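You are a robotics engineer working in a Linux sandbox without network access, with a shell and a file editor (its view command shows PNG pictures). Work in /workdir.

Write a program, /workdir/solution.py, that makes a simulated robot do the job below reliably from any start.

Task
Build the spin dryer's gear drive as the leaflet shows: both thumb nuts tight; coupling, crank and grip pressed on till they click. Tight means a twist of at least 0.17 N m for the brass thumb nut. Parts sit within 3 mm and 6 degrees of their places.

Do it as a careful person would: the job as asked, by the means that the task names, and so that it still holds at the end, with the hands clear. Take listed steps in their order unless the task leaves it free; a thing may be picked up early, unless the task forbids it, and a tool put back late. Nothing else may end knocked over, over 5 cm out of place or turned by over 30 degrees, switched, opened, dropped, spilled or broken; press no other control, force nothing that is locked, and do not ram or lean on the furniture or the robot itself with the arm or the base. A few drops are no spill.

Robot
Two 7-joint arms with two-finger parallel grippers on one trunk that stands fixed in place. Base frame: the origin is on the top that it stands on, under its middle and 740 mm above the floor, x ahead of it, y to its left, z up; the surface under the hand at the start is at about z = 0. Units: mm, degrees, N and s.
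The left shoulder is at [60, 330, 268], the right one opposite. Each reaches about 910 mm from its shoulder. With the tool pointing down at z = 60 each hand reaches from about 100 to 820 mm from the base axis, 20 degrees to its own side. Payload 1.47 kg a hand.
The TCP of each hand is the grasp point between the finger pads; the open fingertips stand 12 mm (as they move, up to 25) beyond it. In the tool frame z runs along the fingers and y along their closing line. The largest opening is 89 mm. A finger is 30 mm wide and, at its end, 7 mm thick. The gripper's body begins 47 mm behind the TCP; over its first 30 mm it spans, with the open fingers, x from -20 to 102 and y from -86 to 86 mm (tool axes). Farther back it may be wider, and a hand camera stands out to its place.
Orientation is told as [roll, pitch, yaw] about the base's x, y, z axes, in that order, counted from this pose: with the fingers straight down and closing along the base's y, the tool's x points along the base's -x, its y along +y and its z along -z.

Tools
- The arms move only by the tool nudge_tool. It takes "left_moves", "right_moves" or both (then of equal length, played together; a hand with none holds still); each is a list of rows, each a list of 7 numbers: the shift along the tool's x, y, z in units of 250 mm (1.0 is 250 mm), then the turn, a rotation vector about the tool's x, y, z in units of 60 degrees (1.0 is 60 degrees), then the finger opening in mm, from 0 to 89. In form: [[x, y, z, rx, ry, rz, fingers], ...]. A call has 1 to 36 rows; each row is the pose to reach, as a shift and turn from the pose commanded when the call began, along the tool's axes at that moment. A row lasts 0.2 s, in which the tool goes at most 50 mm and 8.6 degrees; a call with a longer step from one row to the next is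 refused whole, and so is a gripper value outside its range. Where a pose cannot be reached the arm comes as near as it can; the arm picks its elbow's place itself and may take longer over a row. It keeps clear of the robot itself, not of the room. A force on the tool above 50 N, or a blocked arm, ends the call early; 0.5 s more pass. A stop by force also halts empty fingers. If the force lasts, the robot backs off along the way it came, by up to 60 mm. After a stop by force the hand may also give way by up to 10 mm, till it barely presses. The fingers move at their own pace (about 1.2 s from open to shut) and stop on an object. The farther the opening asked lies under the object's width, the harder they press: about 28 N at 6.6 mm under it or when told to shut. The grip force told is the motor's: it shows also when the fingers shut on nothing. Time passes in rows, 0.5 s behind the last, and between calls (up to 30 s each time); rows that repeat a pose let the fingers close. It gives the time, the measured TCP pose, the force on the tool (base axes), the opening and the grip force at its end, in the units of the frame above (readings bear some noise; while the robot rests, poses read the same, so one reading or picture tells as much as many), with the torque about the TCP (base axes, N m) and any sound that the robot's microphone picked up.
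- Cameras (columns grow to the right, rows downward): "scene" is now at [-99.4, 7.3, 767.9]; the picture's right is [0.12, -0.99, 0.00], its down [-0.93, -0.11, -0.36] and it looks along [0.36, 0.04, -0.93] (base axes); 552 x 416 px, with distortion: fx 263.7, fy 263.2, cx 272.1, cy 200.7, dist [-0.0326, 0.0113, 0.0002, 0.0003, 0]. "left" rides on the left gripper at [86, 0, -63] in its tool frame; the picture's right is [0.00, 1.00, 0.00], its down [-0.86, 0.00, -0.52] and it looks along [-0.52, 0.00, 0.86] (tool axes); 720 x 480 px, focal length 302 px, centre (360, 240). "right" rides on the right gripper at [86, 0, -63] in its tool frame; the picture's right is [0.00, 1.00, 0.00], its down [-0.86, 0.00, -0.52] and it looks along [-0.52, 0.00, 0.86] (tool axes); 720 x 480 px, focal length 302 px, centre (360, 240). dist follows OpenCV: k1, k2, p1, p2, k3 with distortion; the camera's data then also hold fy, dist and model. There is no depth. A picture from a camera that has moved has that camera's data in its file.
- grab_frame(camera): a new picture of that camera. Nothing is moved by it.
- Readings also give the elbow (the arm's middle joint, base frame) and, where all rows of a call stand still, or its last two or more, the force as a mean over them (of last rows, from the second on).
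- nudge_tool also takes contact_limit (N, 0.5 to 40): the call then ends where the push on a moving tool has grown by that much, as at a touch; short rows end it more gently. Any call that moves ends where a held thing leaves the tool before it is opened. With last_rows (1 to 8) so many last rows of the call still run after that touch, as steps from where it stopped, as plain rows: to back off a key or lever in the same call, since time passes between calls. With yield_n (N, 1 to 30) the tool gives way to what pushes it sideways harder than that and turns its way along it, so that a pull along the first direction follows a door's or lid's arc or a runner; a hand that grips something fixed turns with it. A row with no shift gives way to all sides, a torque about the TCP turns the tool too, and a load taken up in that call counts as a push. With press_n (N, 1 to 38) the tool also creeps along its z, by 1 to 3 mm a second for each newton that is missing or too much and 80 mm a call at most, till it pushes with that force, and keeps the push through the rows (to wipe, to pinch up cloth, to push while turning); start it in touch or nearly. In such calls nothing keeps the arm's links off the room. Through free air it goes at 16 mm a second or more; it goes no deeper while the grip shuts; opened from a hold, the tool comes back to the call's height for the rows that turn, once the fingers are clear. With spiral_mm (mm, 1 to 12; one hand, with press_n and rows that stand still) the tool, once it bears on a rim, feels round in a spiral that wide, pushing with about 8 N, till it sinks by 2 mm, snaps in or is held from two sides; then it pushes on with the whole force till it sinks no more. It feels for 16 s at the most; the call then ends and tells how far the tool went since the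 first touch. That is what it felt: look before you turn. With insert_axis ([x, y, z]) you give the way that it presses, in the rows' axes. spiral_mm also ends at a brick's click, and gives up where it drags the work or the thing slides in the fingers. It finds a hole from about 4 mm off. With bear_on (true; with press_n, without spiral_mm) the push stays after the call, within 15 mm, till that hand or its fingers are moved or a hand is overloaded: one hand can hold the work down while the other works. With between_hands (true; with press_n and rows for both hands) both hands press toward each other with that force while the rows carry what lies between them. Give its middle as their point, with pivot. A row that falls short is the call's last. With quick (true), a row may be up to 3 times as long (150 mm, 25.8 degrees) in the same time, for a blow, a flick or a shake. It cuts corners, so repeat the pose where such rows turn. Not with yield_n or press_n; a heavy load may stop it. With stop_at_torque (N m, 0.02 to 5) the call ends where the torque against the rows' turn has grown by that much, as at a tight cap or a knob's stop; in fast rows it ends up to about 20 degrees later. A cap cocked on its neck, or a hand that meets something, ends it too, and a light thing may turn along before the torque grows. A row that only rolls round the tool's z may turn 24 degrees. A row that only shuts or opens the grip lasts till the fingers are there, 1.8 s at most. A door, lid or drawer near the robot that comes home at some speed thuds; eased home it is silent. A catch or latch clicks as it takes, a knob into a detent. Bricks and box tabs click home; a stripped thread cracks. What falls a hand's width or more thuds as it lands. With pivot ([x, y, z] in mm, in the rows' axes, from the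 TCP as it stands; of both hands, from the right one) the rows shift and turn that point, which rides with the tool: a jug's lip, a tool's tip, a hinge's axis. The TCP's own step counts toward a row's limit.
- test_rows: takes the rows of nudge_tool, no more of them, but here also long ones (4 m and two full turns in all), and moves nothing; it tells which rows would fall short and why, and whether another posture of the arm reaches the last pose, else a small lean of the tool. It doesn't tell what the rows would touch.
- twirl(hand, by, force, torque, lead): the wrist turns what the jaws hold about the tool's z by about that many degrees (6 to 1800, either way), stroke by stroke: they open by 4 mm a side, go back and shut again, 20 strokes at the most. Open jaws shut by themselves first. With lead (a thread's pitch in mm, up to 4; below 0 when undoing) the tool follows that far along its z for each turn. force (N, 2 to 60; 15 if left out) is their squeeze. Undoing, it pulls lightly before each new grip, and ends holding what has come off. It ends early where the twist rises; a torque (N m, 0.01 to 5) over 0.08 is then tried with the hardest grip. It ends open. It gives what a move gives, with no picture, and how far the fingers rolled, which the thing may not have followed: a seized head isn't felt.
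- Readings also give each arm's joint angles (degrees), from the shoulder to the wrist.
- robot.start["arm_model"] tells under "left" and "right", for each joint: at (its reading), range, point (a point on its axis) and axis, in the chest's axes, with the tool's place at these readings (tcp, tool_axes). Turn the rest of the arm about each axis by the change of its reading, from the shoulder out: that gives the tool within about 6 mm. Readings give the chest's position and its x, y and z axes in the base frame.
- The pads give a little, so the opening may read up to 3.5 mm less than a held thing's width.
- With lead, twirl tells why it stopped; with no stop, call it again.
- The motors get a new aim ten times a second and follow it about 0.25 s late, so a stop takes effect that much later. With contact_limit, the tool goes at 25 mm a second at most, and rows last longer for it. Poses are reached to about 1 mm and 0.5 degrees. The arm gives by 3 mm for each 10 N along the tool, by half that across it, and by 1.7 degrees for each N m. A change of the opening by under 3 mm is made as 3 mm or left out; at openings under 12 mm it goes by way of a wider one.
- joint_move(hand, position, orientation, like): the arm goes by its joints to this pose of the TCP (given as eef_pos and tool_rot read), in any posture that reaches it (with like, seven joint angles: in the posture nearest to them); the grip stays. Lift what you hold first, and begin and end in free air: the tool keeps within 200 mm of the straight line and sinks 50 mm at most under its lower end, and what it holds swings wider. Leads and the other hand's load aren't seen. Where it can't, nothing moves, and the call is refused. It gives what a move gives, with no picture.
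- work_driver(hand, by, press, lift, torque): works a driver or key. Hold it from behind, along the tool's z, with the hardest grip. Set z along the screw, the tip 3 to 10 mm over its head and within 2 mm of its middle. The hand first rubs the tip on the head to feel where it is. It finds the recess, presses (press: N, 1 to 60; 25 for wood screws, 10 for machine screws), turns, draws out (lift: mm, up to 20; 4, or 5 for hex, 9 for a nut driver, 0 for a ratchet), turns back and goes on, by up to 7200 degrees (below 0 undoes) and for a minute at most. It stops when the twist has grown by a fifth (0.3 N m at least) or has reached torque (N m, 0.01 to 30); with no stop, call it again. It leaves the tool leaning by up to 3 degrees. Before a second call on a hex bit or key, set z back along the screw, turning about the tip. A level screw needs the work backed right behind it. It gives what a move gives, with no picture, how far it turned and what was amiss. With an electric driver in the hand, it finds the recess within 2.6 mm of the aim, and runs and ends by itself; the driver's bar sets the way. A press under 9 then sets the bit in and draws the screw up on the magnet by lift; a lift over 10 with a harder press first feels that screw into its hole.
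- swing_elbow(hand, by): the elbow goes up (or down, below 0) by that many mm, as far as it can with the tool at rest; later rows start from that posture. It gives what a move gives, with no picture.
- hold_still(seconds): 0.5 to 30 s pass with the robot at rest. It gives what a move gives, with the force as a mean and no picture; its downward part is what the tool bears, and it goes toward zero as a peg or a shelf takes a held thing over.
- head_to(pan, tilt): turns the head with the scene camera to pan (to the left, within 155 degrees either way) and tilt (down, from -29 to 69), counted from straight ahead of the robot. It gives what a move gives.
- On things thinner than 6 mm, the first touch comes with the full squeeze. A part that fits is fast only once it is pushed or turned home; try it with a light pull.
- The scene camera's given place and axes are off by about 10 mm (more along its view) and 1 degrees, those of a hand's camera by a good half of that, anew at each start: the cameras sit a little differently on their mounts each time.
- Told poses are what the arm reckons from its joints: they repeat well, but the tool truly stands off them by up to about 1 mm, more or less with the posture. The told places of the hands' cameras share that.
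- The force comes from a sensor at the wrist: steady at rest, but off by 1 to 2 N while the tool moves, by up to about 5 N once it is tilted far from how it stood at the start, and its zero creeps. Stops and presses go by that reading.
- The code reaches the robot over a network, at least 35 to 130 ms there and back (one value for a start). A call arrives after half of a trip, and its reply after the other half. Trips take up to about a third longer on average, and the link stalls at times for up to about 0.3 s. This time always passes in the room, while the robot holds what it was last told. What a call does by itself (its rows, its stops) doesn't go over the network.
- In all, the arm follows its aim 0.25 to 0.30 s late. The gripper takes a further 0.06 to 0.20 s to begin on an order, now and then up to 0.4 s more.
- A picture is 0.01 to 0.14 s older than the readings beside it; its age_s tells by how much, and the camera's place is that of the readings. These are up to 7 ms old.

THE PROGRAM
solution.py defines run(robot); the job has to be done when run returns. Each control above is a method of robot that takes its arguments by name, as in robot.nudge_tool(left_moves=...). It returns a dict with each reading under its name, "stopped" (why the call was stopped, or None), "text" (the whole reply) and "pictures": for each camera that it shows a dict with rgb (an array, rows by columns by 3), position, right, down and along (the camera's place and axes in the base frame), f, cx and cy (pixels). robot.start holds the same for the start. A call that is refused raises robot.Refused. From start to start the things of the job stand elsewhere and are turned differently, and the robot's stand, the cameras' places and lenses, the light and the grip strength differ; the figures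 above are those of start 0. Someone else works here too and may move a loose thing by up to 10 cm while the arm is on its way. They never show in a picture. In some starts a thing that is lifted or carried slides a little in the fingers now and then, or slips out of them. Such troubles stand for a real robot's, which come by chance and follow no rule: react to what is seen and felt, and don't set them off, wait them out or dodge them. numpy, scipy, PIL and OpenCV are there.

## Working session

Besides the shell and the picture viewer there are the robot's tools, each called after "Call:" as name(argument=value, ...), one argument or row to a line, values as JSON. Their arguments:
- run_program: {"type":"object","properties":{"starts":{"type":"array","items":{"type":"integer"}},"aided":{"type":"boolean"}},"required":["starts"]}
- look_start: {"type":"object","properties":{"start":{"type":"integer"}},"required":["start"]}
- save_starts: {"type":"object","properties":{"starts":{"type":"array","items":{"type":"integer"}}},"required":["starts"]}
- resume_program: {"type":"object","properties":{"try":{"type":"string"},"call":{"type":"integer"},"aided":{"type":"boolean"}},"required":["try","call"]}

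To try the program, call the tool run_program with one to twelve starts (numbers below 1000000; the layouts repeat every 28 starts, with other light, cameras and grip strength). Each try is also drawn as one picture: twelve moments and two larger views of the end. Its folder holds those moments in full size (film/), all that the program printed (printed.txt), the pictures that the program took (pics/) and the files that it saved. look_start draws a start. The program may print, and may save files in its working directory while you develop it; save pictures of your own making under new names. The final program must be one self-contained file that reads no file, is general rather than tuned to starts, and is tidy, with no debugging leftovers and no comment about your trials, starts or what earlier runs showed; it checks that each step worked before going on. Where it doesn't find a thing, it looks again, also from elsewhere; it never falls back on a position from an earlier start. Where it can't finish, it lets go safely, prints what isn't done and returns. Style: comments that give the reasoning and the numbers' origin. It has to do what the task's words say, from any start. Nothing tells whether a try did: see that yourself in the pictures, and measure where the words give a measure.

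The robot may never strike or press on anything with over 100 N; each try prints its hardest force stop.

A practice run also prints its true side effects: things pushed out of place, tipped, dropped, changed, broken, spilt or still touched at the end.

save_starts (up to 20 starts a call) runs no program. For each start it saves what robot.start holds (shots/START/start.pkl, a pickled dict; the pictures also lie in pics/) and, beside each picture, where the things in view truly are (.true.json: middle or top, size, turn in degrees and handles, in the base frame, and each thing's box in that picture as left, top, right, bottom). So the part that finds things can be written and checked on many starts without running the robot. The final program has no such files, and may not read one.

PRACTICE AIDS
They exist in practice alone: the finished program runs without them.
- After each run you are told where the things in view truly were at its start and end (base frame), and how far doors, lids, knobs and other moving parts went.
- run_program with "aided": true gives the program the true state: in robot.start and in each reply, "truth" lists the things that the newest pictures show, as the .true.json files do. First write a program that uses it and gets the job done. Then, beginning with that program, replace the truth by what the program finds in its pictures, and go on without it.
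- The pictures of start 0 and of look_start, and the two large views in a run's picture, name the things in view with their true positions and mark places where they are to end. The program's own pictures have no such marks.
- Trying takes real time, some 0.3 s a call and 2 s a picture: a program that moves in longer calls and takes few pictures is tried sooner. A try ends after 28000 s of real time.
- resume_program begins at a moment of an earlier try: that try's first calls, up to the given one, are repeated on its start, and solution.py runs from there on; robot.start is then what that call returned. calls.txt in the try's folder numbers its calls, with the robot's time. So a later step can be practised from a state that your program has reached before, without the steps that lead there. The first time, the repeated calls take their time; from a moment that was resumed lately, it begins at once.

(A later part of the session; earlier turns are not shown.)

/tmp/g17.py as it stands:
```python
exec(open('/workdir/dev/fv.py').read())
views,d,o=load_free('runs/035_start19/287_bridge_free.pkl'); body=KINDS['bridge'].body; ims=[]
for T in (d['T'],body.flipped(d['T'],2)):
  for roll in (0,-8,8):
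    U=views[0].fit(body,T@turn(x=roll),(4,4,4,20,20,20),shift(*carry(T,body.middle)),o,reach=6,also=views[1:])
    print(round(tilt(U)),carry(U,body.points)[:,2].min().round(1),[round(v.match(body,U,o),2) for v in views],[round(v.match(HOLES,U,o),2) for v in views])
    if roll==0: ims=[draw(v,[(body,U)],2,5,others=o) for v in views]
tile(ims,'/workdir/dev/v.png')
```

```bash
cd /workdir && cat src/h_handling.py
```

```text
# ---------------------------------------------------------------------------------------------
# Taking parts up and setting them down
# ---------------------------------------------------------------------------------------------

def rest_for(kind, G):
    """How a part held at G is let go: upright, or so that it tips upright, or else on its side with the hand on top."""
    back, lean = -G[:3, 2], 180 - tilt(G)
    if lean < 72:  # beyond that the wrist would meet the top
        return np.eye(4)
    if lean < 72 + kind.rights:
        T = turn(z=heading(back)) @ turn(y=-min(lean - 55, kind.rights)) @ turn(z=-heading(back))
        return shift(z=-carry(T, kind.body.points)[:, 2].min()) @ T
    sides = [T for T in kind.rests if 10 < tilt(T) < 170]
    if kind.round:
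        return sides[0] @ turn(z=90 - heading(back))
    return max(sides, key=lambda T: T[2, :3] @ back)


def finger_corners(width):
    """The middles of the fingers' corners, which are rounded by 4 mm."""
    return box((-12, 12), (-width / 2 - 7, width / 2 + 7), fingertip(width) - np.array([4, 50]))


def hovering(rest, G, width):
    """That pose, raised as far as the fingers at G need to stay off the top."""
    return shift(z=max(0, 5.5 - carry(rest @ G, finger_corners(width))[:, 2].min())) @ rest


def grasps(part, lay, width, low, top, at=0.0, leans=(0, -25, 25, -45, 45)):
    """For a hold on a part that lies so: its width, the tool poses in the part's frame, and their drawbacks."""
    round, holds, drawbacks = part.kind.round or at == CRANK_ARM, [], []
    if tilt(lay) < 10:
        ways = itertools.product(range(0, 360, 15 if round else 180), leans)
    else:  # the fingers are to close about level
        sides = (0, 180) if abs(lay[2, 1]) < 0.75 else ()
        if round:
            sides = range(0, 360, 15) if tilt(lay) > 170 else heading(lay[2]) + np.array([0, 180])
        ways = [(side, heading((lay @ turn(z=side))[2, [2, 0]]) + lean)
                for side in sides for lean in range(-70, 71, 7)]
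    tip, bulk = fingertip(width), hand_balls(width + 16)
    bulk = bulk[bulk[:, 3] > 15]
    slides = box(np.arange(-20, 21), [0], np.arange(-10, 30, 0.5) - tip)
    corners = slides[:, None] + finger_corners(width)
    axis = np.linspace([at, 0, low], [at, 0, top], 40)
    axis = axis[part.body.distance(axis + [0, width / 2 - 1.5, 0]) < 0]  # not the nut's neck
    # A part much shorter than a finger is wide can only be turned over if it is let go a little above the top.
    stubby = part.kind.round and top < 15 and tilt(lay) > 10
    for side, lean in ways:
        F = shift(at, 0, (low + top) / 2) @ turn(z=side) @ turn(y=lean) @ TOOL_DOWN
        rest = rest_for(part.kind, F)
        # Slide the fingers in their plane till the pads cover the most of the hold's length.
        own, lying, resting = (carry(T @ F, corners)[..., 2].min(1) for T in (np.eye(4), lay, rest))
        drop = np.maximum(5.5 - resting, 0)
        free = (lying >= 5.5) & (drop <= 7 * stubby)
        if not stubby and (tilt(rest) < 10 or part.kind.pitch or at):  # keep off the gear or the crank's arm
            free &= own > low + 3.99
        x, _, z = np.moveaxis(carry(inv(F), axis) - slides[:, None], -1, 0)
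        cover = ((abs(x) < 12) & (z < tip - 2) & (z > tip - 45)).mean(1) * free
        k = np.argmax(cover - 0.005 * abs(slides[:, 0]) - 0.03 * drop)
        off_top = all((carry(T @ F @ shift(*slides[k]), bulk[:, :3])[:, 2] > bulk[:, 3] + 3).all()
                      for T in (lay, shift(z=drop[k]) @ rest))
        # Beside the white gear, the spacer has to be held by the pads' edge.
        for aside in (0, -7, 7) if part.key == "spacer" and lean == 0 else (0,):
            if cover[k] > 0.2 and off_top:
                holds.append(F @ shift(*slides[k]) @ shift(aside))
                still_tilted = min(tilt(rest) / 5, 16) * (tilt(lay) < 170)
                drawbacks.append(6 * (1 - cover[k]) + min(abs(wrap(lean)), 60) / 30 + still_tilted + drop[k] / 3)
    return width, np.reshape(holds, (-1, 4, 4)), np.array(drawbacks)


def endwise_grasps(part, lay):
    """The same with the fingers closing along a lying part's axis; they serve to lay it down elsewhere."""
    x, low, top = CRANK_WEB if part.key == "crank" else (0, 0, part.body.points[:, 2].max())
    width, holds = top - low, []
    for side, lean in itertools.product((-90, 90), (0, -20, 20, -40, 40)):
        G = shift(x, 0, (low + top) / 2) @ turn(z=heading(lay[2]) + lean) @ turn(y=-90) @ turn(z=side)
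        to_top = (carry(lay @ G, finger_corners(width))[:, 2].min() - 5.5) / -(lay @ G)[2, 2]
        holds.append(G @ shift(z=min(to_top, 10 - fingertip(width))))
    return width, np.array(holds), np.array([18, 20, 20, 22, 22] * 2)


def all_grasps(part, cramped):
    """Every family of grasps for a part as it lies; where it is cramped, also with the pads' edges."""
    kind, families = part.kind, []
    spare = kind.spare_holds if cramped or part.fallen or part.key == "crank" else ()
    floor = carry(part.pose, part.body.points)[:, 2].min()  # a fallen part may lie on something flat
    for lay in [part.pose] + [shift(z=-floor) @ part.pose] * bool(part.fallen and floor > 3):
        families += [grasps(part, lay, *hold) for hold in (kind.hold, *spare)]
        if cramped and tilt(lay) < 10:
            families.append(grasps(part, lay, *kind.hold, leans=(-12, 12, -35, 35, -55, 55)))
        if abs(tilt(lay) - 90) < (15 if kind.mark else 45):
            families.append(endwise_grasps(part, lay))
    return [(width, holds @ shift(aside), drawbacks + abs(aside) / 2)
            for width, holds, drawbacks in families if len(holds) for aside in ((0, -6, 6, -11, 11) if cramped else (0,))]


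def touch_points(part, way):
    """Points on top of a part: over its middle, and 10 mm along that way if it is as high there."""
    middles = np.array([(lump.min(0) + lump.max(0)) / 2 for lump in part.body.lumps])
    middle = carry(part.pose, middles[norm(middles - part.body.middle, axis=1).argmin()])
    plumbs = [middle + offset + box([0], [0], np.arange(60)) for offset in (0, 10 * way / norm(way))]
    tops = [top for plumb in plumbs for top in plumb[part.body.distance(carry(inv(part.pose), plumb)) < 0][-1:]]
    return [top for top in tops if top[2] >= tops[0][2] - 1]


def touches(point):
    """Tool poses in which the shut fingertips touch a point from above; a leaning hand does so with its lower edge."""
    poses, tips = [], box((-12, 12), (-3.5, 3.5), [fingertip(0) - 4])
    for a, lean, roll in itertools.product(range(0, 360, 20), (0, 20, 35, 50), (0, 90, 180, 270)):
        T = turn(z=a) @ turn(y=lean) @ turn(z=roll) @ TOOL_DOWN
        corners = carry(T, tips)
        poses.append(shift(*point + [0, 0, 4] - corners[corners[:, 2] < corners[:, 2].min() + 1].mean(0)) @ T)
    return poses


def mouth_agrees(view, T):
    """1 if the grip's end that faces the camera bears its pose out, -1 if not: only its foot has a dark hole."""
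    eye, length = carry(inv(T), view.eye), KINDS["grip"].body.points[:, 2].max()
    end = np.clip(eye[2], 0, length)
    hole, face = (view.colours(view.project(carry(T, [ring(r, end + z) for z in range(-3, 4)]))).mean(2) for r in (2, 6.5))
    # The hole is under a quarter as bright as the face round it, but from a glancing angle its lit wall shows.
    dark = (np.median(hole, 1) < np.percentile(face, 25, axis=1) / 2).any()
    if abs(eye[2] - end) < (0.2 if dark else 0.4) * norm(eye):
        return 0
    return 1 if dark == (end == 0) else -1


def true_spin(view, kind, T, others):
    """Turn a toothed part about its axis till its teeth fit the picture."""
    fits = [view.fit(kind.body, T @ turn(z=a), [1, 1, 0, 0, 0, 4], others=others, reach=3)
            for a in np.arange(0, kind.pitch - 1, min(kind.pitch / 3, 12))]
    return max(fits, key=lambda U: view.match(kind.body, U, others))


def true_length(view, T, others):
    """Slide the bridge along its length, either way round, till its holes fit the picture."""
    U = max((T @ shift(x) @ turn(z=a) for x in range(-100, 101) for a in (0, 180)), key=lambda U: view.support(HOLES, U, others))
    return view.fit(KINDS["bridge"].body, U, [2, 1, 0, 0, 0, 1], others=others, reach=4)


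class Handler(Lookout):
    THERE = 0.33  # the least share of its edges by which a part is known again from close by

    def come_over(self, arm, goal):
        self.travel(arm, goal, self.RISE)
        arm.clear_z = arm.pose[2, 3]

    def leave(self, arm):
        """Rise from the work; an empty hand lets go of whatever it is shut on."""
        if arm.clear_z is not None:
            if not arm.load and arm.asked == 0:
                arm.set_fingers(arm.opening + 8)
            arm.line(above(arm.pose, max(arm.clear_z - arm.pose[2, 3], 0)), mm=15)
            arm.clear_z = None
        self.feel_load(arm)

    def feel_load(self, arm):
        if arm.load and arm.opening < 3:
            part, arm.load = arm.load[0], None
            part.lose(arm.pose[:3, 3], fallen=True)
            raise Trouble(f"the {part.kind.name} slipped out of the fingers")

    def doubt(self, part):
        """Have a part looked for anew; after several false sightings the search goes on instead of starting over."""
        circled = part.circled if len(part.trail) > 2 else []
        self.mirages.append((part.key, part.pose[:3, 3]))
        part.lose(part.pose[:3, 3])
        part.circled = circled

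    def find_again(self, view, part, first):
        """Measure a part anew, at first from above and then from between the fingers; if it isn't there, it is lost."""
        others, middle = self.things([part]), shift(*carry(part.pose, part.body.middle))
        # A sighting from afar can be off by a centimetre, and long sides fit anywhere along their length.
        offsets = [(0, 0, 0), *ring(9, 0, n=8)] if first and part.key != "bridge" else [(0, 0, 0)]

        def merit(T):
            return view.support(part.body, T, others) * (1 + 0.6 * mouth_agrees(view, T) if part.key == "grip" else 1)

        def fitted(guess):
            T = max((view.fit(part.body, shift(*offset) @ guess, [3, 3, 0, 0, 0, 4], middle, others, reach=10 if first else 6)
                     for offset in offsets), key=merit)
            return true_spin(view, part.kind, T, others) if part.kind.pitch else T

        T = fitted(part.pose)
        if first and part.kind.two_ended and (part.fallen or part.key == "grip"):
            # From some sides its ends look alike, so all close looks vote on them.
            U = fitted(part.body.flipped(part.pose, 1))
            part.axis_votes += merit(T) * T[:3, 2] + 0.96 * merit(U) * U[:3, 2]
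            T = max(T, U, key=lambda one: one[:3, 2] @ part.axis_votes)
        if part.key == "bridge" and first:
            T = true_length(view, T, others)
        # Between the fingers it lies in their shadow. The bridge's straight sides would fit anywhere along it.
        marks = HOLES if part.key == "bridge" else part.body
        if view.match(marks, T, others) < self.THERE * (1 if first and marks is not HOLES else 0.65):
            self.doubt(part)
            raise Trouble(f"the {part.kind.name} is not where it was")
        self.settle(part, T)

    def reach_for(self, arm, part, goal, opening, looks=2):
        """Bring the hand to goal by a part, corrected by a look from above and one from there."""
        arm.set_fingers(opening)
        self.come_over(arm, goal)
        for k in range(looks):
            before = part.pose
            self.find_again(arm.look(), part, first=k == 0)
            idle_spin = heading((inv(part.pose) @ before)[:, 0]) if part.kind.round else 0
            change = part.pose @ turn(z=idle_spin) @ inv(before)
            if norm(turn_of(change)) > 12 or norm((change @ goal - goal)[:2, 3]) > 15:
                raise Trouble(f"the {part.kind.name} lies otherwise than it seemed")
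            goal = change @ goal
            arm.go(goal, mm=5, contact_limit=8)
        return goal

    def take(self, arm, part, G, width, opening):
        goal = self.reach_for(arm, part, part.pose @ G, opening)
        arm.set_fingers(0)
        if not -3.5 < arm.opening - width < 2:  # the pads give a little
            raise Blocked(f"the fingers missed the {part.kind.name}")
        # Shutting has pushed the part to the middle between the pads.
        T = arm.pose @ shift(y=-(inv(arm.pose) @ goal)[1, 3]) @ inv(arm.pose) @ part.pose
        view = arm.look()
        T = view.fit(part.body, T, [1, 1, 0, 0, 0, 2], shift(*arm.pose[:3, 3]), self.things([part]), reach=4)
        arm.load, part.lay, part.attempts, part.trail = (part, inv(view.tool) @ T), T, 0, []
        part.lose(T[:3, 3])
        arm.line(above(arm.pose, 12), mm=3, contact_limit=15)  # ten times the heaviest part's weight
        self.feel_load(arm)
        if arm.stopped:
            arm.load, part.fallen = None, True
            raise Blocked(f"the {part.kind.name} is caught")
        self.leave(arm)

    def regard_load(self, arm, view):
        """Measure how the part sits in the fingers, for it may have slid or swung between the pads.

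        One picture can't tell a shift along the line of sight, so only a shift by its weight is allowed.
        """
        part, held = arm.load
        pads = framed(turn(z=heading(view.tool[:, 1]) - 90), view.tool @ shift(z=15))

        def fitted(down, swing):
            guess = pads @ shift(z=-down) @ turn(y=swing) @ inv(pads) @ view.tool @ held
            T = view.fit(part.body, guess, [0, 0.2, 2, 0, 5 * bool(swing), 0], pads, reach=4)
            return view.match(part.body, T) - 0.08 * bool(down) - 0.08 * bool(swing), T

        T = max((fitted(down, swing) for down in (0, -6, -3, 3, 6, 9, 12) for swing in (0, -14, -7, -2, 2, 7, 14)),
                key=lambda one: one[0])[1]
        arm.load = part, inv(view.tool) @ T
        return T

    def spots(self, part, sides):
        """Poses on the top, free all round and in easy reach of these arms."""
        cells = self.room.cells[::6, ::6].reshape(-1, 3) + [0, 0, 8]
        low = np.min([body.distance(carry(inv(T), cells)) for body, T in self.things([part])], axis=0)
        tall = np.min([self.room.distance(cells), 2 * self.room.inside(self.room.edges, cells)]
                      + [body.distance(cells) for body, _ in STAND], axis=0)
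        here = part.last_place if part.pose is None else part.pose[:3, 3]
        way = sum(norm((cells - end)[:, :2], axis=1) for end in (here, self.base.pose[:3, 3]))
        worth = np.minimum(low - min(part.body.radius, 40), 50) + np.minimum(tall, 140) / 2 - way / 25
        for at in part.stations[1:]:  # if it has been moved in vain, other places get their turn
            worth -= 25 * (norm(cells - at, axis=1) < 70)
        for side in sides:
            worth -= np.maximum(abs(norm((cells - SHOULDER[side])[:, :2], axis=1) - 470) - 150, 0)
            worth -= 100 * self.cut_off(side, swing_to(side, cells))
        poses = []
        for _ in range(4):
            best = cells[np.argmax(worth)]
            worth[norm(cells - best, axis=1) < 90] = -np.inf
            poses += [shift(*best[:2]) @ turn(z=a) @ shift(*-part.body.middle[:2]) for a in range(0, 360, 36)]
        bulk = part.body.filling(200)
        return np.array([T for T in poses if self.room.distance(carry(T, bulk)).min() > 25
                         and gap(part.body, T, self.things([part]) + STAND) > 10] or poses)

    def next_holds(self, part, rest, side):
        """A width and a few tool poses by which a part that rests so would best be taken next."""
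        if tilt(rest) < 10:
            width, holds, _ = grasps(part, rest, *part.kind.hold, leans=[0])
        else:
            families = [grasps(part, rest, *hold) for hold in (part.kind.hold, *part.kind.spare_holds)]
            width, holds, drawbacks = min(families, key=lambda family: family[2].min(initial=99))
            holds = holds[drawbacks < drawbacks.min() + 5]
        return width, holds[::max(1, len(holds) // 5)]

    def set_down(self, arm, fit_side):
        """Set the load down where the arm of fit_side can take it better."""
        part, held = arm.load
        rest, spots = rest_for(part.kind, inv(held)), self.spots(part, {arm.side, fit_side})
        places, lay = spots @ rest, rest if tilt(rest) > 60 else np.eye(4)
        width, holds = self.next_holds(part, lay, fit_side)
        onward = self.rate(fit_side, [T @ lay @ G for T in spots for G in holds], width + 16).reshape(len(spots), -1).max(1)
        worth = self.rate(arm.side, [hovering(T, inv(held), arm.opening) @ inv(held) for T in places], arm.opening + 16)
        if worth.max() <= 0:
            raise Trouble(f"there is no place for the {part.kind.name}")
        merit = np.minimum(worth, onward.clip(0, 16)) + worth / 10 - norm((places - self.base.pose)[:, :2, 3], axis=1) / 150
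        self.put(arm, places[np.argmax(np.where(worth > 0, merit, -np.inf))])

    def put(self, arm, place):
        """Lower the load till it touches. If it then tips, or sat otherwise than thought, it has to be looked for."""
        part = arm.load[0]

        def goal(up=0):
            return shift(z=up) @ hovering(place, inv(arm.load[1]), arm.opening) @ inv(arm.load[1])

        self.come_over(arm, goal())
        for up, speed, force in (20, 5, 6), (6, 4, 6), (-8, 1.5, 3):
            arm.line(goal(up), mm=speed, degrees=4, contact_limit=force)
            self.feel_load(arm)
            if arm.stopped:
                break
            if up == 20:
                self.regard_load(arm, arm.look())
        part.pose, part.trail, part.stations = place, [], part.stations + [place[:3, 3]]
        if abs((arm.pose - goal())[2, 3]) > 4 or 5 < tilt(place) < 60:
            part.lose(place[:3, 3], fallen=True)
        arm.load = None
        arm.set_fingers(arm.opening + 16)
        self.leave(arm)

    def ways_out(self, part):
        """The three least crowded ways for a part to slide, each with its crowding."""
        bulk, things = carry(part.pose, part.body.filling(150)), self.things([part]) + STAND

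        def crowding(way):
            gaps = np.min([body.distance(carry(inv(T), bulk + way)) for body, T in things], axis=0)
            return np.exp(-np.minimum(gaps, self.room.distance(bulk + way) - 20).clip(-10) / np.array([[3], [15]])).mean(1)

        ways = ring(35, 0, n=24)
        if part.kind.round and abs(tilt(part.pose) - 90) < 5:  # across its axis it would roll away
            ways = ways[abs(ways @ part.pose[:3, 2]) > 31]
        costs = [crowding(way)[1] + sum(crowding(way * share)[0] for share in (0.25, 0.5, 0.75, 1)) for way in ways]
        return [(ways[k], costs[k]) for k in np.argsort(costs)[:3]]

    def drag(self, part):
        """Slide a part that no hand can get round out into the open, under the shut fingertips."""
        ways = self.ways_out(part)
        for top in touch_points(part, ways[0][0]):
            goals = touches(top)
            choices = [(min(worth, 10) / cost * -T[2, 2], side, T, way) for way, cost in ways for side in self.arms
                       for T, worth in zip(goals, np.minimum(*(self.rate(side, shift(*end) @ goals, 0, [part])
                                                               for end in (0 * way, way))))]
            merit, side, goal, way = max(choices, key=lambda choice: choice[0])
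            if merit > 0:
                break
        else:
            self.shunned.clear()
            self.doubt(part)
            raise Trouble(f"no hand can get at the {part.kind.name}")
        arm = self.arms[side]
        self.reach_for(arm, part, above(goal, 14), 0, looks=1)
        arm.line(above(arm.pose, -20), mm=1.5, contact_limit=2)
        # The fingertips hold better on a part than the part does on the top, where it slides at a third of the push.
        arm.play([shift(*way * share) @ arm.pose for share in np.linspace(0, 1, 12)], press_n=3)
        part.lose(top + way, fallen=True)
        self.leave(arm)
```

```bash
cd /workdir && cat src/i_fitting.py src/y_run.py
```

```text
# ---------------------------------------------------------------------------------------------
# Building the drive
# ---------------------------------------------------------------------------------------------

# For each part, from the stack of measured heights: x and z of its seat on the base (the grip's on
# the crank), how far above that its pin ends, and how far above it a light push may leave it.
SEATS = {
    "pinion": (PIN_X["pinion"], 12, 24, 2.5),
    "white": (PIN_X["white"], 12, 32.5, 2.5),
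    "spacer": (PIN_X["yellow"], PLATE_TOP, 30, 2.5),
    "yellow": (PIN_X["yellow"], 23, 17, 2.5),
    "bridge": (0, PILLAR_TOP, 40.5, 2.5),
    "nut": (STUD_X, 52, 11, 8),  # its thread takes 6 mm above the bridge
    "coupling": (PIN_X["pinion"], 59, 9, 8.5),
    "crank": (PIN_X["yellow"], 74, 11, 6),
    "grip": (CRANK_ARM, 12.5, 25, 15),
}
PRESSED = {"coupling": 16, "crank": 12.2, "grip": 37.9}  # and the height on which to press them
FASTENED = ("nut", *PRESSED)
MESHES = {"white": ("pinion", 0), "yellow": ("white", 0.5)}  # its 12-toothed mate, its own phase


def fit_to_mount(part, G, width, within):
    """Whether the tool at G has a part by its proper hold, and along its axis to within that angle."""
    return tilt(G) > 180 - within and norm(G[:2, 3]) < 16 and width < part.kind.hold[0] + 5


class Fitter(Handler):
    TIGHT = 0.26  # N m: half as much again as the task asks, for the wrist reads to about 0.04

    def __init__(self, robot):
        super().__init__(robot)
        self.aimed = False  # whether the crank has been seen to point as in the leaflet

    def part(self, key):
        return next(p for p in self.parts if p.key == key)

    def spin(self, T):
        return heading((inv(self.base.pose) @ T)[:, 0])

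    def mark_spin(self, key):
        part = self.part(key)
        return np.angle(part.votes) / (2 * np.pi) * part.kind.mark[1]

    def seat(self, part):
        x, z = SEATS[part.key][:2]
        host = self.part("crank") if part.key == "grip" else self.base
        return host.pose @ shift(-x if part is self.part("nut") else x, 0, z)

    def spins(self, part):
        """The turns on its seat with which a part goes on."""
        if part.key in MESHES:
            # The mate stands towards +x: where it shows a tooth, this gear has to show a gap.
            mate, phase = MESHES[part.key]
            mate_teeth = (self.mark_spin(mate) - 180) / 30
            return (np.arange(round(360 / part.kind.pitch)) + 0.5 - mate_teeth - phase) * part.kind.pitch
        if part.key == "crank":
            return [180 + self.mark_spin("yellow")]
        return range(0, 360, 15) if part.kind.round else [0]

    def rate_mounting(self, side, part, holds, width, most=36):
        """The worth of mounting a part, for each of these tool poses in its frame and each spin."""
        spins = self.spins(part)
        spins = spins[::max(1, len(spins) // most)]
        goals = [self.seat(part) @ turn(z=a) @ G for G in holds for a in spins]
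        return self.rate(side, goals, width + 8, [part]).reshape(len(holds), -1)

    def next_holds(self, part, rest, side):
        width, holds = super().next_holds(part, rest, side)
        if tilt(rest) < 10 and not part.kind.round:  # the hand's turn on it is then its turn over the base
            holds = holds[[self.rate_mounting(side, part, holds, width).argmax()]]
        return width, holds

    def fit_arm(self, part):
        """The side whose arm can mount a part best, and the worth that is good enough for that."""
        width, holds, _ = grasps(part, shift(z=100), *part.kind.hold)
        holds = [G for G in holds if G[2, 2] < -0.99 and abs(G[1, 0]) < 0.01]
        best = {side: self.rate_mounting(side, part, holds, width, 12).max() for side in self.arms}
        side = max(best, key=best.get)
        if best[side] <= 0:
            raise Trouble(f"no hand can get to the {part.kind.name}'s place")
        return side, min(8, 0.7 * best[side])

    def ways_to_take(self, part, fit_side, enough, cramped):
        """(merit, side, hold, width, opening): best such that it can be mounted as held, else set down better."""
        choices = []
        for (width, holds, drawbacks), side in itertools.product(all_grasps(part, cramped), self.arms):
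            opening = width + (7 if cramped else 16)
            # A fallen part may lie against a pin, which would get between the fingers too.
            worth = self.rate(side, part.pose @ holds, (opening, width + 2) if part.fallen else opening, [part])
            far = norm(self.base.pose[:3, 3] - SHOULDER[side]) / 100  # the far arm has to push the other one aside
            plumb = [k for k, G in enumerate(holds)
                     if worth[k] >= enough and fit_to_mount(part, G, width, 5) and tilt(part.pose) < 10]
            mounting = self.rate_mounting(side, part, holds[plumb], width, 6).max(1) if plumb else []
            choices += [(100 + min(worth[k], m, 14) + (worth[k] + m) / 20 - far, side, holds[k], width, opening)
                        for k, m in zip(plumb, mounting) if m >= enough]
            if any(choice[0] > 50 for choice in choices):
                continue
            places = self.spots(part, {side, fit_side})
            for k in [k for k in np.argsort(drawbacks - worth) if worth[k] > 0][:12]:
                goals = places @ hovering(rest_for(part.kind, holds[k]), holds[k], width) @ holds[k]
                setting = self.rate(side, goals, width + 16, [part]).max()
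                if setting > 0:
                    choices.append((min(worth[k], setting, 18) - drawbacks[k] - far / 2, side, holds[k], width, opening))
        return choices

    def pick(self, part, fit_side, enough):
        choices = self.ways_to_take(part, fit_side, enough, cramped=False)
        if not choices:
            self.scout()
            choices = self.ways_to_take(part, fit_side, enough, cramped=True)
        if not choices:
            return self.drag(part)
        whim = 4 * np.clip(len(part.stations) - 2, 0, 3)  # if it has been moved in vain, other grasps get their turn
        _, side, *grasp = max(choices, key=lambda choice: choice[0] + whim * RANDOM.random())
        self.take(self.arms[side], part, *grasp)

    def gets_shut_in(self, part, side):
        """Whether a part can be taken now, but not once the drive has grown beside it."""
        if part.pose is None or norm((part.pose - self.base.pose)[:3, 3]) > 220:
            return False
        self.planned = [(p.body, self.seat(p) @ turn(z=self.spins(p)[0])) for p in self.parts[:self.parts.index(part)]]
        later = self.ways_to_take(part, side, np.inf, cramped=False)
        self.planned = []
        return not later and bool(self.ways_to_take(part, side, np.inf, cramped=True))

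    def move_out(self, part, side):
        """Do whatever comes next to get a part into the open."""
        if self.loaded_arm():
            self.set_down(self.loaded_arm(), side)
        elif part.pose is None:
            self.look_for(part)
        else:
            self.pick(part, side, np.inf)

    def look_for(self, part):
        """Find a lost part. One that fell may lie on anything near, or may have dropped onto its pin."""
        places = [at for at in [*part.trail[::-1], self.base.pose[:3, 3]]
                  if part.fallen and all(norm((at - done)[:2]) > 90 for done in part.circled)]
        if not places:
            part.circled = []
            return self.search([self.study(arm) for arm in self.arms.values()
                                if part.trail and norm(arm.pose[:3, 3] - part.last_place) < 300])
        part.circled.append(places[0])
        views = self.circle(places[0])
        on_top = [(score * self.credit(key, T), key, T) for view in views for score, key, T in self.spot(view, [part])]
        on_pin = [self.seat(part) @ shift(z=up) @ turn(z=self.spins(part)[0]) for up in (0, SEATS[part.key][3] - 2)]
        found = free_sightings(views, part.key, places[0], self.things(), [T for *_, T in on_top] + on_pin)
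        score, T = max(((score * self.credit(part.key, T), T) for score, T in found), key=lambda one: one[0], default=(0, None))
        if score < self.SURE:  # if it has rolled far, only one picture may show it
            self.assign([one for one in on_top if one[0] > self.SURE], [part])
            return
        self.settle(part, T)
        on = inv(self.seat(part)) @ part.pose
        if norm(on[:2, 3]) < 3 and tilt(on) < 8 and on[2, 3] < SEATS[part.key][3] + 2.5:
            self.inspect(views[-1], part)
            part.done = part.key not in FASTENED

    def regard_base(self, view, hiding=()):
        """Measure the base, and with it what is on it, as this arm in this posture sees it."""
        placed = [p for p in self.parts if p.placed]
        fixed = [p for p in placed if p.done and p.key not in ("crank", "grip")]
        # The base is screwed down, so each fit begins amid the earlier ones and their errors don't add up.
        self.base_fits.append(self.base.pose)
        usual = np.median(self.base_fits[1:] or self.base_fits, axis=0)
        reset = shift(*usual[:2, 3]) @ turn(z=heading(usual[:, 0])) @ inv(self.base.pose)
        T = view.fit(FITTINGS, reset @ self.base.pose, [1, 1, 0.3, 0, 0, 0.3],
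                     riders=[(p.kind.plain, reset @ self.seat(p)) for p in fixed],
                     others=[*hiding, *[(p.body, p.pose) for p in placed if p not in fixed]])
        for p in placed + [self.base]:
            p.pose = T @ inv(self.base.pose) @ p.pose
        for part in [p for p in placed if p.kind.mark]:
            self.regard_mark(view, part, [*hiding, *self.things([part])])

    def regard_mark(self, view, part, others):
        """Teeth are faint in one picture, so all pictures vote on them, the newer ones more."""
        (mark, pitch), shares = part.kind.mark, np.arange(8) / 8
        fits = [view.match(mark, framed(self.base.pose, part.pose) @ turn(z=s * pitch), others) for s in shares]
        part.votes = 0.7 * part.votes + np.dot(fits, np.exp(2j * np.pi * shares))

    def regard_crank(self, view, hiding):
        """The crank turns freely and sags on its shaft by 2 or 3 degrees, which moves its pin."""
        crank = self.part("crank")
        others = [*hiding, *self.things([crank, self.part("grip")])]
        seat = framed(turn(z=heading(crank.pose[:, 0])), self.seat(crank))
        fits = [view.fit(crank.body, seat @ turn(z=a) @ turn(y=sag), [0.5, 0, 0, 0, 2, 3], seat, others, reach=4)
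                for a in (0, -3, 3, -6, 6) for sag in (1, 3.5)]
        crank.pose = max(fits, key=lambda U: view.match(crank.body, U, others))

    def mount(self, arm, spin):
        part, (_, _, entry, slack) = arm.load[0], SEATS[arm.load[0].key]

        def goal(up=0.0):
            return self.seat(part) @ shift(z=up) @ turn(z=spin) @ inv(arm.load[1])

        part.attempts += 1
        self.come_over(arm, goal())
        stands = [goal(entry + 12)]
        if part.key == "bridge":  # right over its place it would hide the whole base
            stands = [stands[0] @ shift(y=y) for y in (-45, 45)]
        arm.go(stands[np.argmax(self.rate(arm.side, stands, arm.opening))], mm=5, contact_limit=6)
        view = arm.look()
        hiding = [(part.body, self.regard_load(arm, view))]
        self.regard_base(view, hiding)
        if part.key == "grip":
            self.regard_crank(view, hiding)
        if norm((goal(entry + 12) - arm.pose)[:2, 3]) > 5:
            arm.go(goal(entry + 12), mm=5, contact_limit=6)
        arm.go(goal(entry + 3), mm=2, degrees=4, contact_limit=6)
        arm.clicked = False
        self.insert(arm, goal()[2, 3], slack)
        if part.key == "crank":  # the leaflet has it point over the nut; the gears turn with it
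            self.twist(arm, np.linspace(0, wrap(180 - self.spin(arm.pose @ arm.load[1])), 12).clip(-45, 45), repeat=2)
        if part.key in PRESSED:  # above about 22 N a part slides in the fingers
            arm.push(19, arm.pose[2, 3] - goal()[2, 3] + 8)
        self.feel_load(arm)
        part.pose = framed(turn(z=heading((arm.pose @ arm.load[1])[:, 0])), self.seat(part))
        part.placed, part.votes, part.done, arm.load = True, 0j, arm.clicked, None
        arm.set_fingers(arm.opening + 8)
        self.leave(arm)
        if not part.done:
            self.inspect(arm.look(), part)
            part.done = part.key not in FASTENED

    def twist(self, arm, angles, repeat=0, **options):
        """Turn the load about its own axis."""
        held = arm.load[1]
        arm.play([arm.pose @ held @ turn(z=a) @ inv(held) for a in [*angles] + [angles[-1]] * repeat], **options)

    def insert(self, arm, seat_z, slack):
        """Lower the load onto its pin, feeling for the pin and for the gaps between teeth."""
        part = arm.load[0]
        swing = {"white": 7, "yellow": 6, "bridge": 1, "crank": 14}.get(part.key, 4)  # over half a tooth
        for wide, way in itertools.product((1, 2, 1), ("lower", "spiral", "twist")):
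            if way == "lower":
                way_down = self.seat(part)[:3, 2] * (seat_z - 3 - arm.pose[2, 3])
                arm.line(shift(*way_down) @ arm.pose, mm=2, contact_limit=4)
            elif way == "spiral":
                arm.play([arm.pose] * 3, press_n=8, spiral_mm=1 + wide)
            else:
                self.twist(arm, wide * swing * np.sin(np.linspace(0, 2 * np.pi, 25)), press_n=5)
            self.feel_load(arm)
            # The arm gives by 0.3 mm for each newton, which its readings don't show.
            if arm.pose[2, 3] - seat_z < slack or arm.clicked:
                return
        raise Trouble(f"the {part.kind.name} won't go on")

    def inspect(self, view, part):
        """See that a part is on its pin, and how far above its seat."""
        part.placed = False
        self.regard_base(view, [(part.body, part.pose)])
        if part.key == "grip":
            self.regard_crank(view, [(part.body, part.pose)])
        others, seat, (*_, slack) = self.things([part]), self.seat(part), SEATS[part.key]
        stand = seat @ turn(z=heading((inv(seat) @ part.pose)[:, 0])) @ turn(y=2 * (part.key == "crank"))
        loose = [1, 1, 3, 1, 1, 3] if part.key == "grip" else [0.4, 0.4, 3, 0, 2 * (part.key == "crank"), 3]
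        fits = [view.fit(part.body, stand @ shift(z=up), loose, stand, others, reach=reach)
                for up in np.arange(0, slack + 10, 3) for reach in (4, 10)]
        T = max(fits, key=lambda U: view.match(part.body, U, others))
        if view.match(part.body, T, others) < self.THERE:
            part.lose(T[:3, 3], fallen=True)
            raise Trouble(f"the {part.kind.name} is not on its pin")
        part.pose, height = T, T[2, 3] - seat[2, 3]
        if height > slack + 2.5:  # a picture from above tells a height to about that
            raise Trouble(f"the {part.kind.name} sits too high")
        part.placed = True
        if part.kind.mark:
            self.regard_mark(view, part, others)
        return height

    def find_again(self, view, part, first):
        if part.placed:
            self.inspect(view, part)
        else:
            super().find_again(view, part, first)

    def best_hand(self, part, goals, opening):
        worth = {side: self.rate(side, goals, opening, [part]) for side in self.arms}
        # A hand that is over the part already may as well stay as it is.
        _, side, k = max((w - min(norm(self.arms[side].pose - above(goals[k], self.RISE)), 30) / 10, side, k)
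                         for side in worth for k, w in enumerate(worth[side]))
        if worth[side][k] <= 0:
            raise Trouble(f"no hand can get to the {part.kind.name}")
        return self.arms[side], goals[k]

    def press(self, part):
        """Press a part home with the shut fingertips, which lie across one of the coupling's dogs."""
        goals = [part.pose @ turn(z=a) @ shift(z=PRESSED[part.key] + 4 + fingertip(0)) @ TOOL_DOWN
                 for a in range(30, 360, 60)]
        arm, goal = self.best_hand(part, goals, 0)
        self.reach_for(arm, part, goal, 0, looks=1)
        arm.clicked = False
        arm.line(shift(z=-10) @ arm.pose, mm=1.5, contact_limit=4)
        arm.push(44, SEATS[part.key][3] + 3)  # the robot stops by itself at 50 N
        part.done = arm.clicked
        self.leave(arm)
        if not part.done:
            raise Trouble(f"the {part.kind.name} has not clicked")

    def free_rolls(self, arm, nut, opening):
        """The ends of the longest stroke, of up to 168 degrees, that wrist and room allow."""
        rolls = np.arange(-168, 169, 12)
        Q = arm.joints + np.outer(SENSE[arm.side] * rolls, np.eye(7)[6])
        free = (abs(Q[:, 6]) < 165) & (self.air(arm.side, Q, hand_balls(opening), [nut], close=True).min(1) > 4)
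        first = rolls[~free & (rolls < 0)].max(initial=-180) + 12
        last = rolls[~free & (rolls > 0)].min(initial=180) - 12
        stroke = min(last - first, 168)
        if stroke < 36:
            raise Trouble("there is no room to turn the nut")
        first = np.clip(-stroke // 2, first, last - stroke)
        self.make_room(arm, Q[(rolls >= first) & (rolls <= first + stroke)])
        return first, first + stroke

    def screw(self, nut):
        """Run a nut down in quick strokes, then tighten it with the hardest grip."""
        width, low, _ = nut.kind.hold
        goals = [nut.pose @ turn(z=a) @ shift(z=low + fingertip(width)) @ TOOL_DOWN for a in range(0, 360, 15)]
        arm, goal = self.best_hand(nut, goals, width + 9)
        self.reach_for(arm, nut, goal, width + 9)
        roll, (first, last) = 0, self.free_rolls(arm, nut, width + 13)
        turns, push = SEATS["nut"][3] + 1, 0.6  # the thread's pitch is 1 mm; the push, in mm, makes about 2 N

        def grip_anew(back, rise):
            shares = np.linspace(0, 1, int(np.ceil(abs(back) / 24)) + 1).tolist() + [1] * 3
            arm.play([arm.pose @ shift(z=-s * rise) @ turn(z=s * back) for s in shares], [width + 9] * (len(shares) - 1) + [0])
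            if arm.stopped or abs(arm.opening - width) > 3:
                raise Trouble(f"the fingers lost the nut: {arm.stopped}")

        for k in range(int(360 * turns / (last - first)) + 1):
            grip_anew(first - roll, push if k else 0)
            start, stroke = arm.pose, last - first
            shares = np.linspace(0, 1, int(np.ceil(stroke / 24)) + 1)[1:].tolist() + [1]
            arm.play([start @ shift(z=s * (stroke / 360 + push)) @ turn(z=s * stroke) for s in shares], stop_at_torque=0.15)
            roll = first + (heading((inv(start) @ arm.pose)[:, 0]) + 6) % 360 - 6
            if arm.stopped:
                break
        for _ in range(4):
            grip_anew(first - roll, 0)
            start = arm.pose
            twist = arm.tighten(min(last - first, 90), self.TIGHT)
            roll = first + heading((inv(start) @ arm.pose)[:, 0])
            if twist > 0.8 * self.TIGHT:
                break
        else:
            nut.placed = False  # its thread has not taken: it is lifted off and set on anew
            raise Trouble("the nut does not get tight")
        self.leave(arm)
        nut.done = self.inspect(arm.look(), nut) < 3.5
        if not nut.done:
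            raise Trouble("the nut binds before it is down")

    def advance(self, part):
        """Do whatever comes next for this part."""
        arm = self.loaded_arm()
        if part.placed:
            return self.screw(part) if part.key == "nut" else self.press(part)
        if part.pose is None and not arm:
            return self.look_for(part)
        fit_side, enough = self.fit_arm(part)
        if not arm:
            return self.pick(part, fit_side, enough)
        G = inv(arm.load[1])
        worth = self.rate_mounting(arm.side, part, [G], arm.opening)[0]
        # A part that lay aslant may have shifted as the fingers shut: it is stood up and taken anew.
        sits_well = fit_to_mount(part, G, arm.opening, 12) and tilt(part.lay) < 10
        if sits_well and worth.max() >= 0.6 * enough and part.attempts < 2:
            self.mount(arm, self.spins(part)[np.argmax(worth)])
        else:
            self.set_down(arm, fit_side)

    def aim_crank(self):
        """See whether the crank points over the nut, as in the leaflet; if not, turn it by its grip."""
        grip, crank = self.part("grip"), self.part("crank")
        width, low, _ = grip.kind.hold
        goals = [shift(*self.seat(grip)[:3, 3]) @ turn(z=a) @ shift(z=low + 5 + fingertip(width)) @ TOOL_DOWN
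                 for a in range(0, 360, 15)]
        arm, goal = self.best_hand(grip, goals, width + 16)
        self.reach_for(arm, grip, goal, width + 16, looks=0)
        view, before = arm.look(), self.seat(grip)
        self.regard_base(view)
        self.regard_crank(view, [(grip.body, before)])
        grip.pose, miss = self.seat(grip), wrap(180 - self.spin(crank.pose))
        self.aimed = abs(miss) < 3  # half of what the task allows
        if self.aimed:
            return
        arm.go(shift(*(grip.pose - before)[:3, 3]) @ goal, mm=5, contact_limit=6)
        arm.set_fingers(0)
        shaft = self.seat(crank)
        swing = shaft @ turn(z=miss) @ inv(shaft)
        arm.line(framed(arm.pose, swing @ arm.pose), mm=2, contact_limit=8)
        crank.pose, grip.pose = swing @ crank.pose, swing @ grip.pose
        self.leave(arm)

    def attempt(self, step, *arguments):
        """Do a step; if it goes wrong, say why, get the hands clear and return the reason."""
        try:
            step(*arguments)
        except (Trouble, self.robot.Refused) as trouble:
            print(trouble)
            if isinstance(trouble, Blocked) and "held thing" not in str(trouble):
                self.shunned.append(self.errand)
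            if step != self.leave:
                for arm in self.arms.values():
                    self.attempt(self.leave, arm)
            return str(trouble)

    def persist(self, finished, most, step, *arguments):
        """Repeat a step till finished(), so many times at most, and not beyond ten alike troubles."""
        troubles, self.shunned = [], []
        while not finished() and len(troubles) < most and all(troubles.count(one) < 10 for one in troubles if one):
            troubles.append(self.attempt(step, *arguments))
        return finished()

    def build(self):
        if all(self.attempt(self.survey) for _ in range(2)):
            return
        near_side = min(SHOULDER, key=lambda side: norm(SHOULDER[side] - self.base.pose[:3, 3]))
        for part in self.parts[1:]:
            if self.gets_shut_in(part, near_side):
                self.persist(lambda: part.stations and part.pose is not None, 12, self.move_out, part, near_side)
                self.let_go()
        for part in self.parts:
            # A part takes two to ten steps; one that has rolled into a corner, many more.
            if not self.persist(lambda: part.done, 80, self.advance, part):
                return
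            part.pose = framed(part.pose, self.seat(part))
        self.persist(lambda: self.aimed, 5, self.aim_crank)

    def let_go(self):
        """Leave nothing in the hands: failing a better place, a part is lowered right where it is."""
        for arm in self.arms.values():
            for _ in range(3):
                if arm.load:
                    self.attempt(self.set_down, arm, arm.side)
            if arm.load:
                arm.clear_z, arm.load = arm.pose[2, 3], None
                arm.line(shift(z=-arm.clear_z) @ arm.pose, mm=5, contact_limit=4)
                arm.set_fingers(arm.opening + 16)
                self.attempt(self.leave, arm)


def run(robot):
    fitter = Fitter(robot)
    fitter.build()
    fitter.let_go()
    undone = [part.kind.name for part in fitter.parts if not part.done]
    if not fitter.aimed:
        undone.append("turning the crank to its place")
    print("Not done: " + ", ".join(undone) if undone else "The gear drive is built.")
```

```bash
cd /workdir && cat dev/ed.py dev/build.sh; echo ----; cat dev/fv.py; echo ----; cat dev/g18.py; echo ----; cat dev/g17.py; echo ----; cat dev/mkviews.py; echo; ls /tmp/views | head -60; cat dev/p4.sh
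```

```text
def sub(f,a,b,n=1):
    f='/workdir/'+f; s=open(f).read(); assert s.count(a)>=1,(f,a); open(f,'w').write(s.replace(a,b,n))
def between(f,a,b,new):
    f='/workdir/'+f; s=open(f).read(); i=s.index(a); j=s.index(b,i) if b else len(s); open(f,'w').write(s[:i]+new+s[j:])
#!/bin/bash
# usage: build.sh [dev files...]
cd /workdir; cat src/[a-y]_*.py "$@" > solution.py; python -c "import ast;ast.parse(open('/workdir/solution.py').read())"
----
exec(open('/workdir/dev/replay.py').read())
def load_free(path):
    d=pickle.load(open(path,'rb')); views=[]
    for png,pose,tool,f,c,blind,top in d['views']:
        v=View(dict(rgb=cv2.imdecode(png,1),f=f[0],fy=f[1],cx=c[0]+.5,cy=c[1]+.5),pose); v.tool=tool
        v.blind,v.top=(np.unpackbits(x).reshape(480,720)>0 for x in (blind,top)); v.tints=tints(v); views.append(v)
    return views,d,[(REST if k=='rest' else KINDS[k].body,T) for k,T in d['things']]
----
# g18.py run key call... : sightings of a kind in these pictures
exec(open('/workdir/dev/replay.py').read())
f,key=sys.argv[1:3]; b=rebuild(f,30); tp=tape('/workdir/runs/'+f); ims=[]
def view_at(n,c=None):
    for name,r in tp[:n][::-1]:
        if not isinstance(r,str) and 'left_eef_pos' in r: break
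    if n==0: r=tp[0][1]
    for a in b.arms.values(): a.read(r)
    r=_unpack(tp[n][1]); c=c or list(r['pictures'])[0]; return b.study(b.arms[c],r['pictures'][c])
for n in sys.argv[3:]:
    v=view_at(0,n) if n in('left','right') else view_at(int(n))
    found=sightings(v,key,v.blind,lambda p:norm(p-v.eye)<680)
    print(n,[(round(s,2),T[:3,3].round(),round(heading(T[:,0]))) for s,T in found])
    im=v.rgb.copy(); m=tinted(v,key); im[m]=im[m]//2+np.uint8([120,0,120]); im[v.blind]//=3
    for s,T in found:
        for p in v.outline(KINDS[key].body,T): cv2.polylines(im,[np.int32(p)],True,(255,255,0))
    ims.append(im)
tile(ims,'dev/v.png',1450)
----
# first looks at two-ended parts: which way round does find_again take them, from either prior?
exec(open('/workdir/dev/dv.py').read())
import re
key=sys.argv[1]; part_i=int(sys.argv[2]); rows=[]
def load(p):
    d=pickle.load(open(p,'rb')); pic=dict(rgb=d['rgb'],f=302.,cx=360,cy=240)
    js=glob.glob(os.path.dirname(p)+'/pics/*_%s.json'%d['side'])
    if js:
        j=json.load(open(js[0])); pic.update({k:j[k] for k in('f','cx','cy') if k in j})
    v=View(pic,d['pose'],[(fingers(d['opening'][d['side']=='right']),d['tool'])]); v.tool=d['tool']; return v,d
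class B(Handler):
    def __init__(s): s.rest=[];s.planned=[];s.mirages=[]
for f in sorted(glob.glob('runs/*/log.txt'))[part_i::2]:
    n=0;first=False
    for l in open(f):
        if l.startswith('#'): n=int(l.split()[0][1:])
        elif l.startswith('TAKE'): first=True
        elif l.startswith('  seen'):
            if first and l.split()[1]==key and 'None' not in l:
                m=re.search(r'TRUTH d\[(.*)\] y(\S+) t(\S+)',l); p=os.path.dirname(f)+f'/{n:03d}_{key}_seen.pkl'
                if m and os.path.exists(p) and norm(np.array(m[1].split(),float))<8:
                    v,d=load(p); b=B(); b.base=Part('base'); b.parts=[Part(k) for k in ORDER]
                    for q,(k,T,pl) in zip([b.base]+b.parts,d['all']): q.pose=T
                    T=d['items'][0]; q=min((q for q in b.parts if q.key==key and q.pose is not None),key=lambda q:norm(q.pose-T)); q.fallen=True; out=[]
                    for U in (T,q.body.flipped(T,1)):
                        q.pose=U; q.axis_votes=np.zeros(3)
                        try: b.find_again(v,q,True)
                        except Trouble: out.append('gone'); continue
                        ty,tt=float(m[2]),float(m[3])
                        ok=abs(tilt(q.pose)-tt)<45 and (abs(tt-90)>30 or q.pose[:3,2]@T[:3,2]>0)
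                        out.append(('ok' if ok else 'BAD')+'%.0f'%norm(q.axis_votes))
                    rows.append((f[5:-8],n,m[3],out))
                    if any(not o.startswith('ok') for o in out) or norm(q.axis_votes)<8 or (key!='grip' and abs(float(m[3])-90)<30): print(*rows[-1],flush=True)
            first=False
print(len(rows),'looks')
----
# cache the survey pictures of aided runs as studied views with their truth
exec(open('/workdir/dev/replay.py').read())
os.makedirs('/tmp/views',exist_ok=True)
for f in sorted(glob.glob('/workdir/runs/*/tape.pkl'))[int(sys.argv[1])::2]:
    f=f.split('/')[-2]
    if os.path.exists(f'/tmp/views/{f}.pkl'): continue
    L=open(f'/workdir/runs/{f}/log.txt').read().split('TAKE')[0]; ns=[int(l.split()[0][1:]) for l in L.split('\n') if 'grab_' in l and 'scene' not in l]
    tp=tape('/workdir/runs/'+f)
    if not tp[0][1].get('truth') or not ns: continue
    b=rebuild(f,ns[-1]+1); out=[]
    for n,c in [(0,'left'),(0,'right')]+[(n,None) for n in ns]:
        r=next(r for name,r in tp[:max(n,1)][::-1] if not isinstance(r,str) and 'left_eef_pos' in r)
        for a in b.arms.values(): a.read(r)
        r=_unpack(tp[n][1]); c=c or list(r['pictures'])[0]; v=b.study(b.arms[c],r['pictures'][c])
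        out.append((n or c,cv2.imencode('.png',v.rgb)[1],v.pose,v.tool,v.f,v.centre,np.packbits(v.blind),np.packbits(v.top)))
    truth={}
    for name,r in tp[:ns[-1]+1]:
        if not isinstance(r,str):
            for t in r.get('truth') or []: truth[t['name'],tuple(np.round(np.array(t['centre'])/20))]=t
    pickle.dump((out,list(truth.values()),b.room.edges),open(f'/tmp/views/{f}.pkl','wb'))

031_start13.pkl
031_start16.pkl
031_start17.pkl
031_start18.pkl
031_start19.pkl
031_start20.pkl
031_start21.pkl
031_start24.pkl
034_start20.pkl
034_start22.pkl
034_start23.pkl
034_start25.pkl
034_start26.pkl
034_start27.pkl
035_start0.pkl
035_start1.pkl
035_start19.pkl
035_start2.pkl
035_start25.pkl
035_start26.pkl
035_start3.pkl
035_start4.pkl
036_start1.pkl
036_start11.pkl
036_start12.pkl
036_start19.pkl
036_start2.pkl
036_start3.pkl
036_start6.pkl
036_start7.pkl
039_start122.pkl
039_start123.pkl
039_start125.pkl
039_start129.pkl
040_start131.pkl
040_start132.pkl
040_start133.pkl
040_start134.pkl
040_start135.pkl
040_start136.pkl
040_start137.pkl
040_start157.pkl
041_start159.pkl
041_start160.pkl
041_start161.pkl
041_start162.pkl
041_start163.pkl
041_start164.pkl
041_start165.pkl
041_start166.pkl
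041_start167.pkl
041_start168.pkl
041_start169.pkl
041_start170.pkl
#!/bin/bash
cd /workdir; export OMP_NUM_THREADS=1 OPENBLAS_NUM_THREADS=1
echo "$@" | tr ' ' '\n' | xargs -P2 -n1 timeout 400 python dev/p4.py 2>&1 | sort -n | tail -30 | cut -c1-330
```

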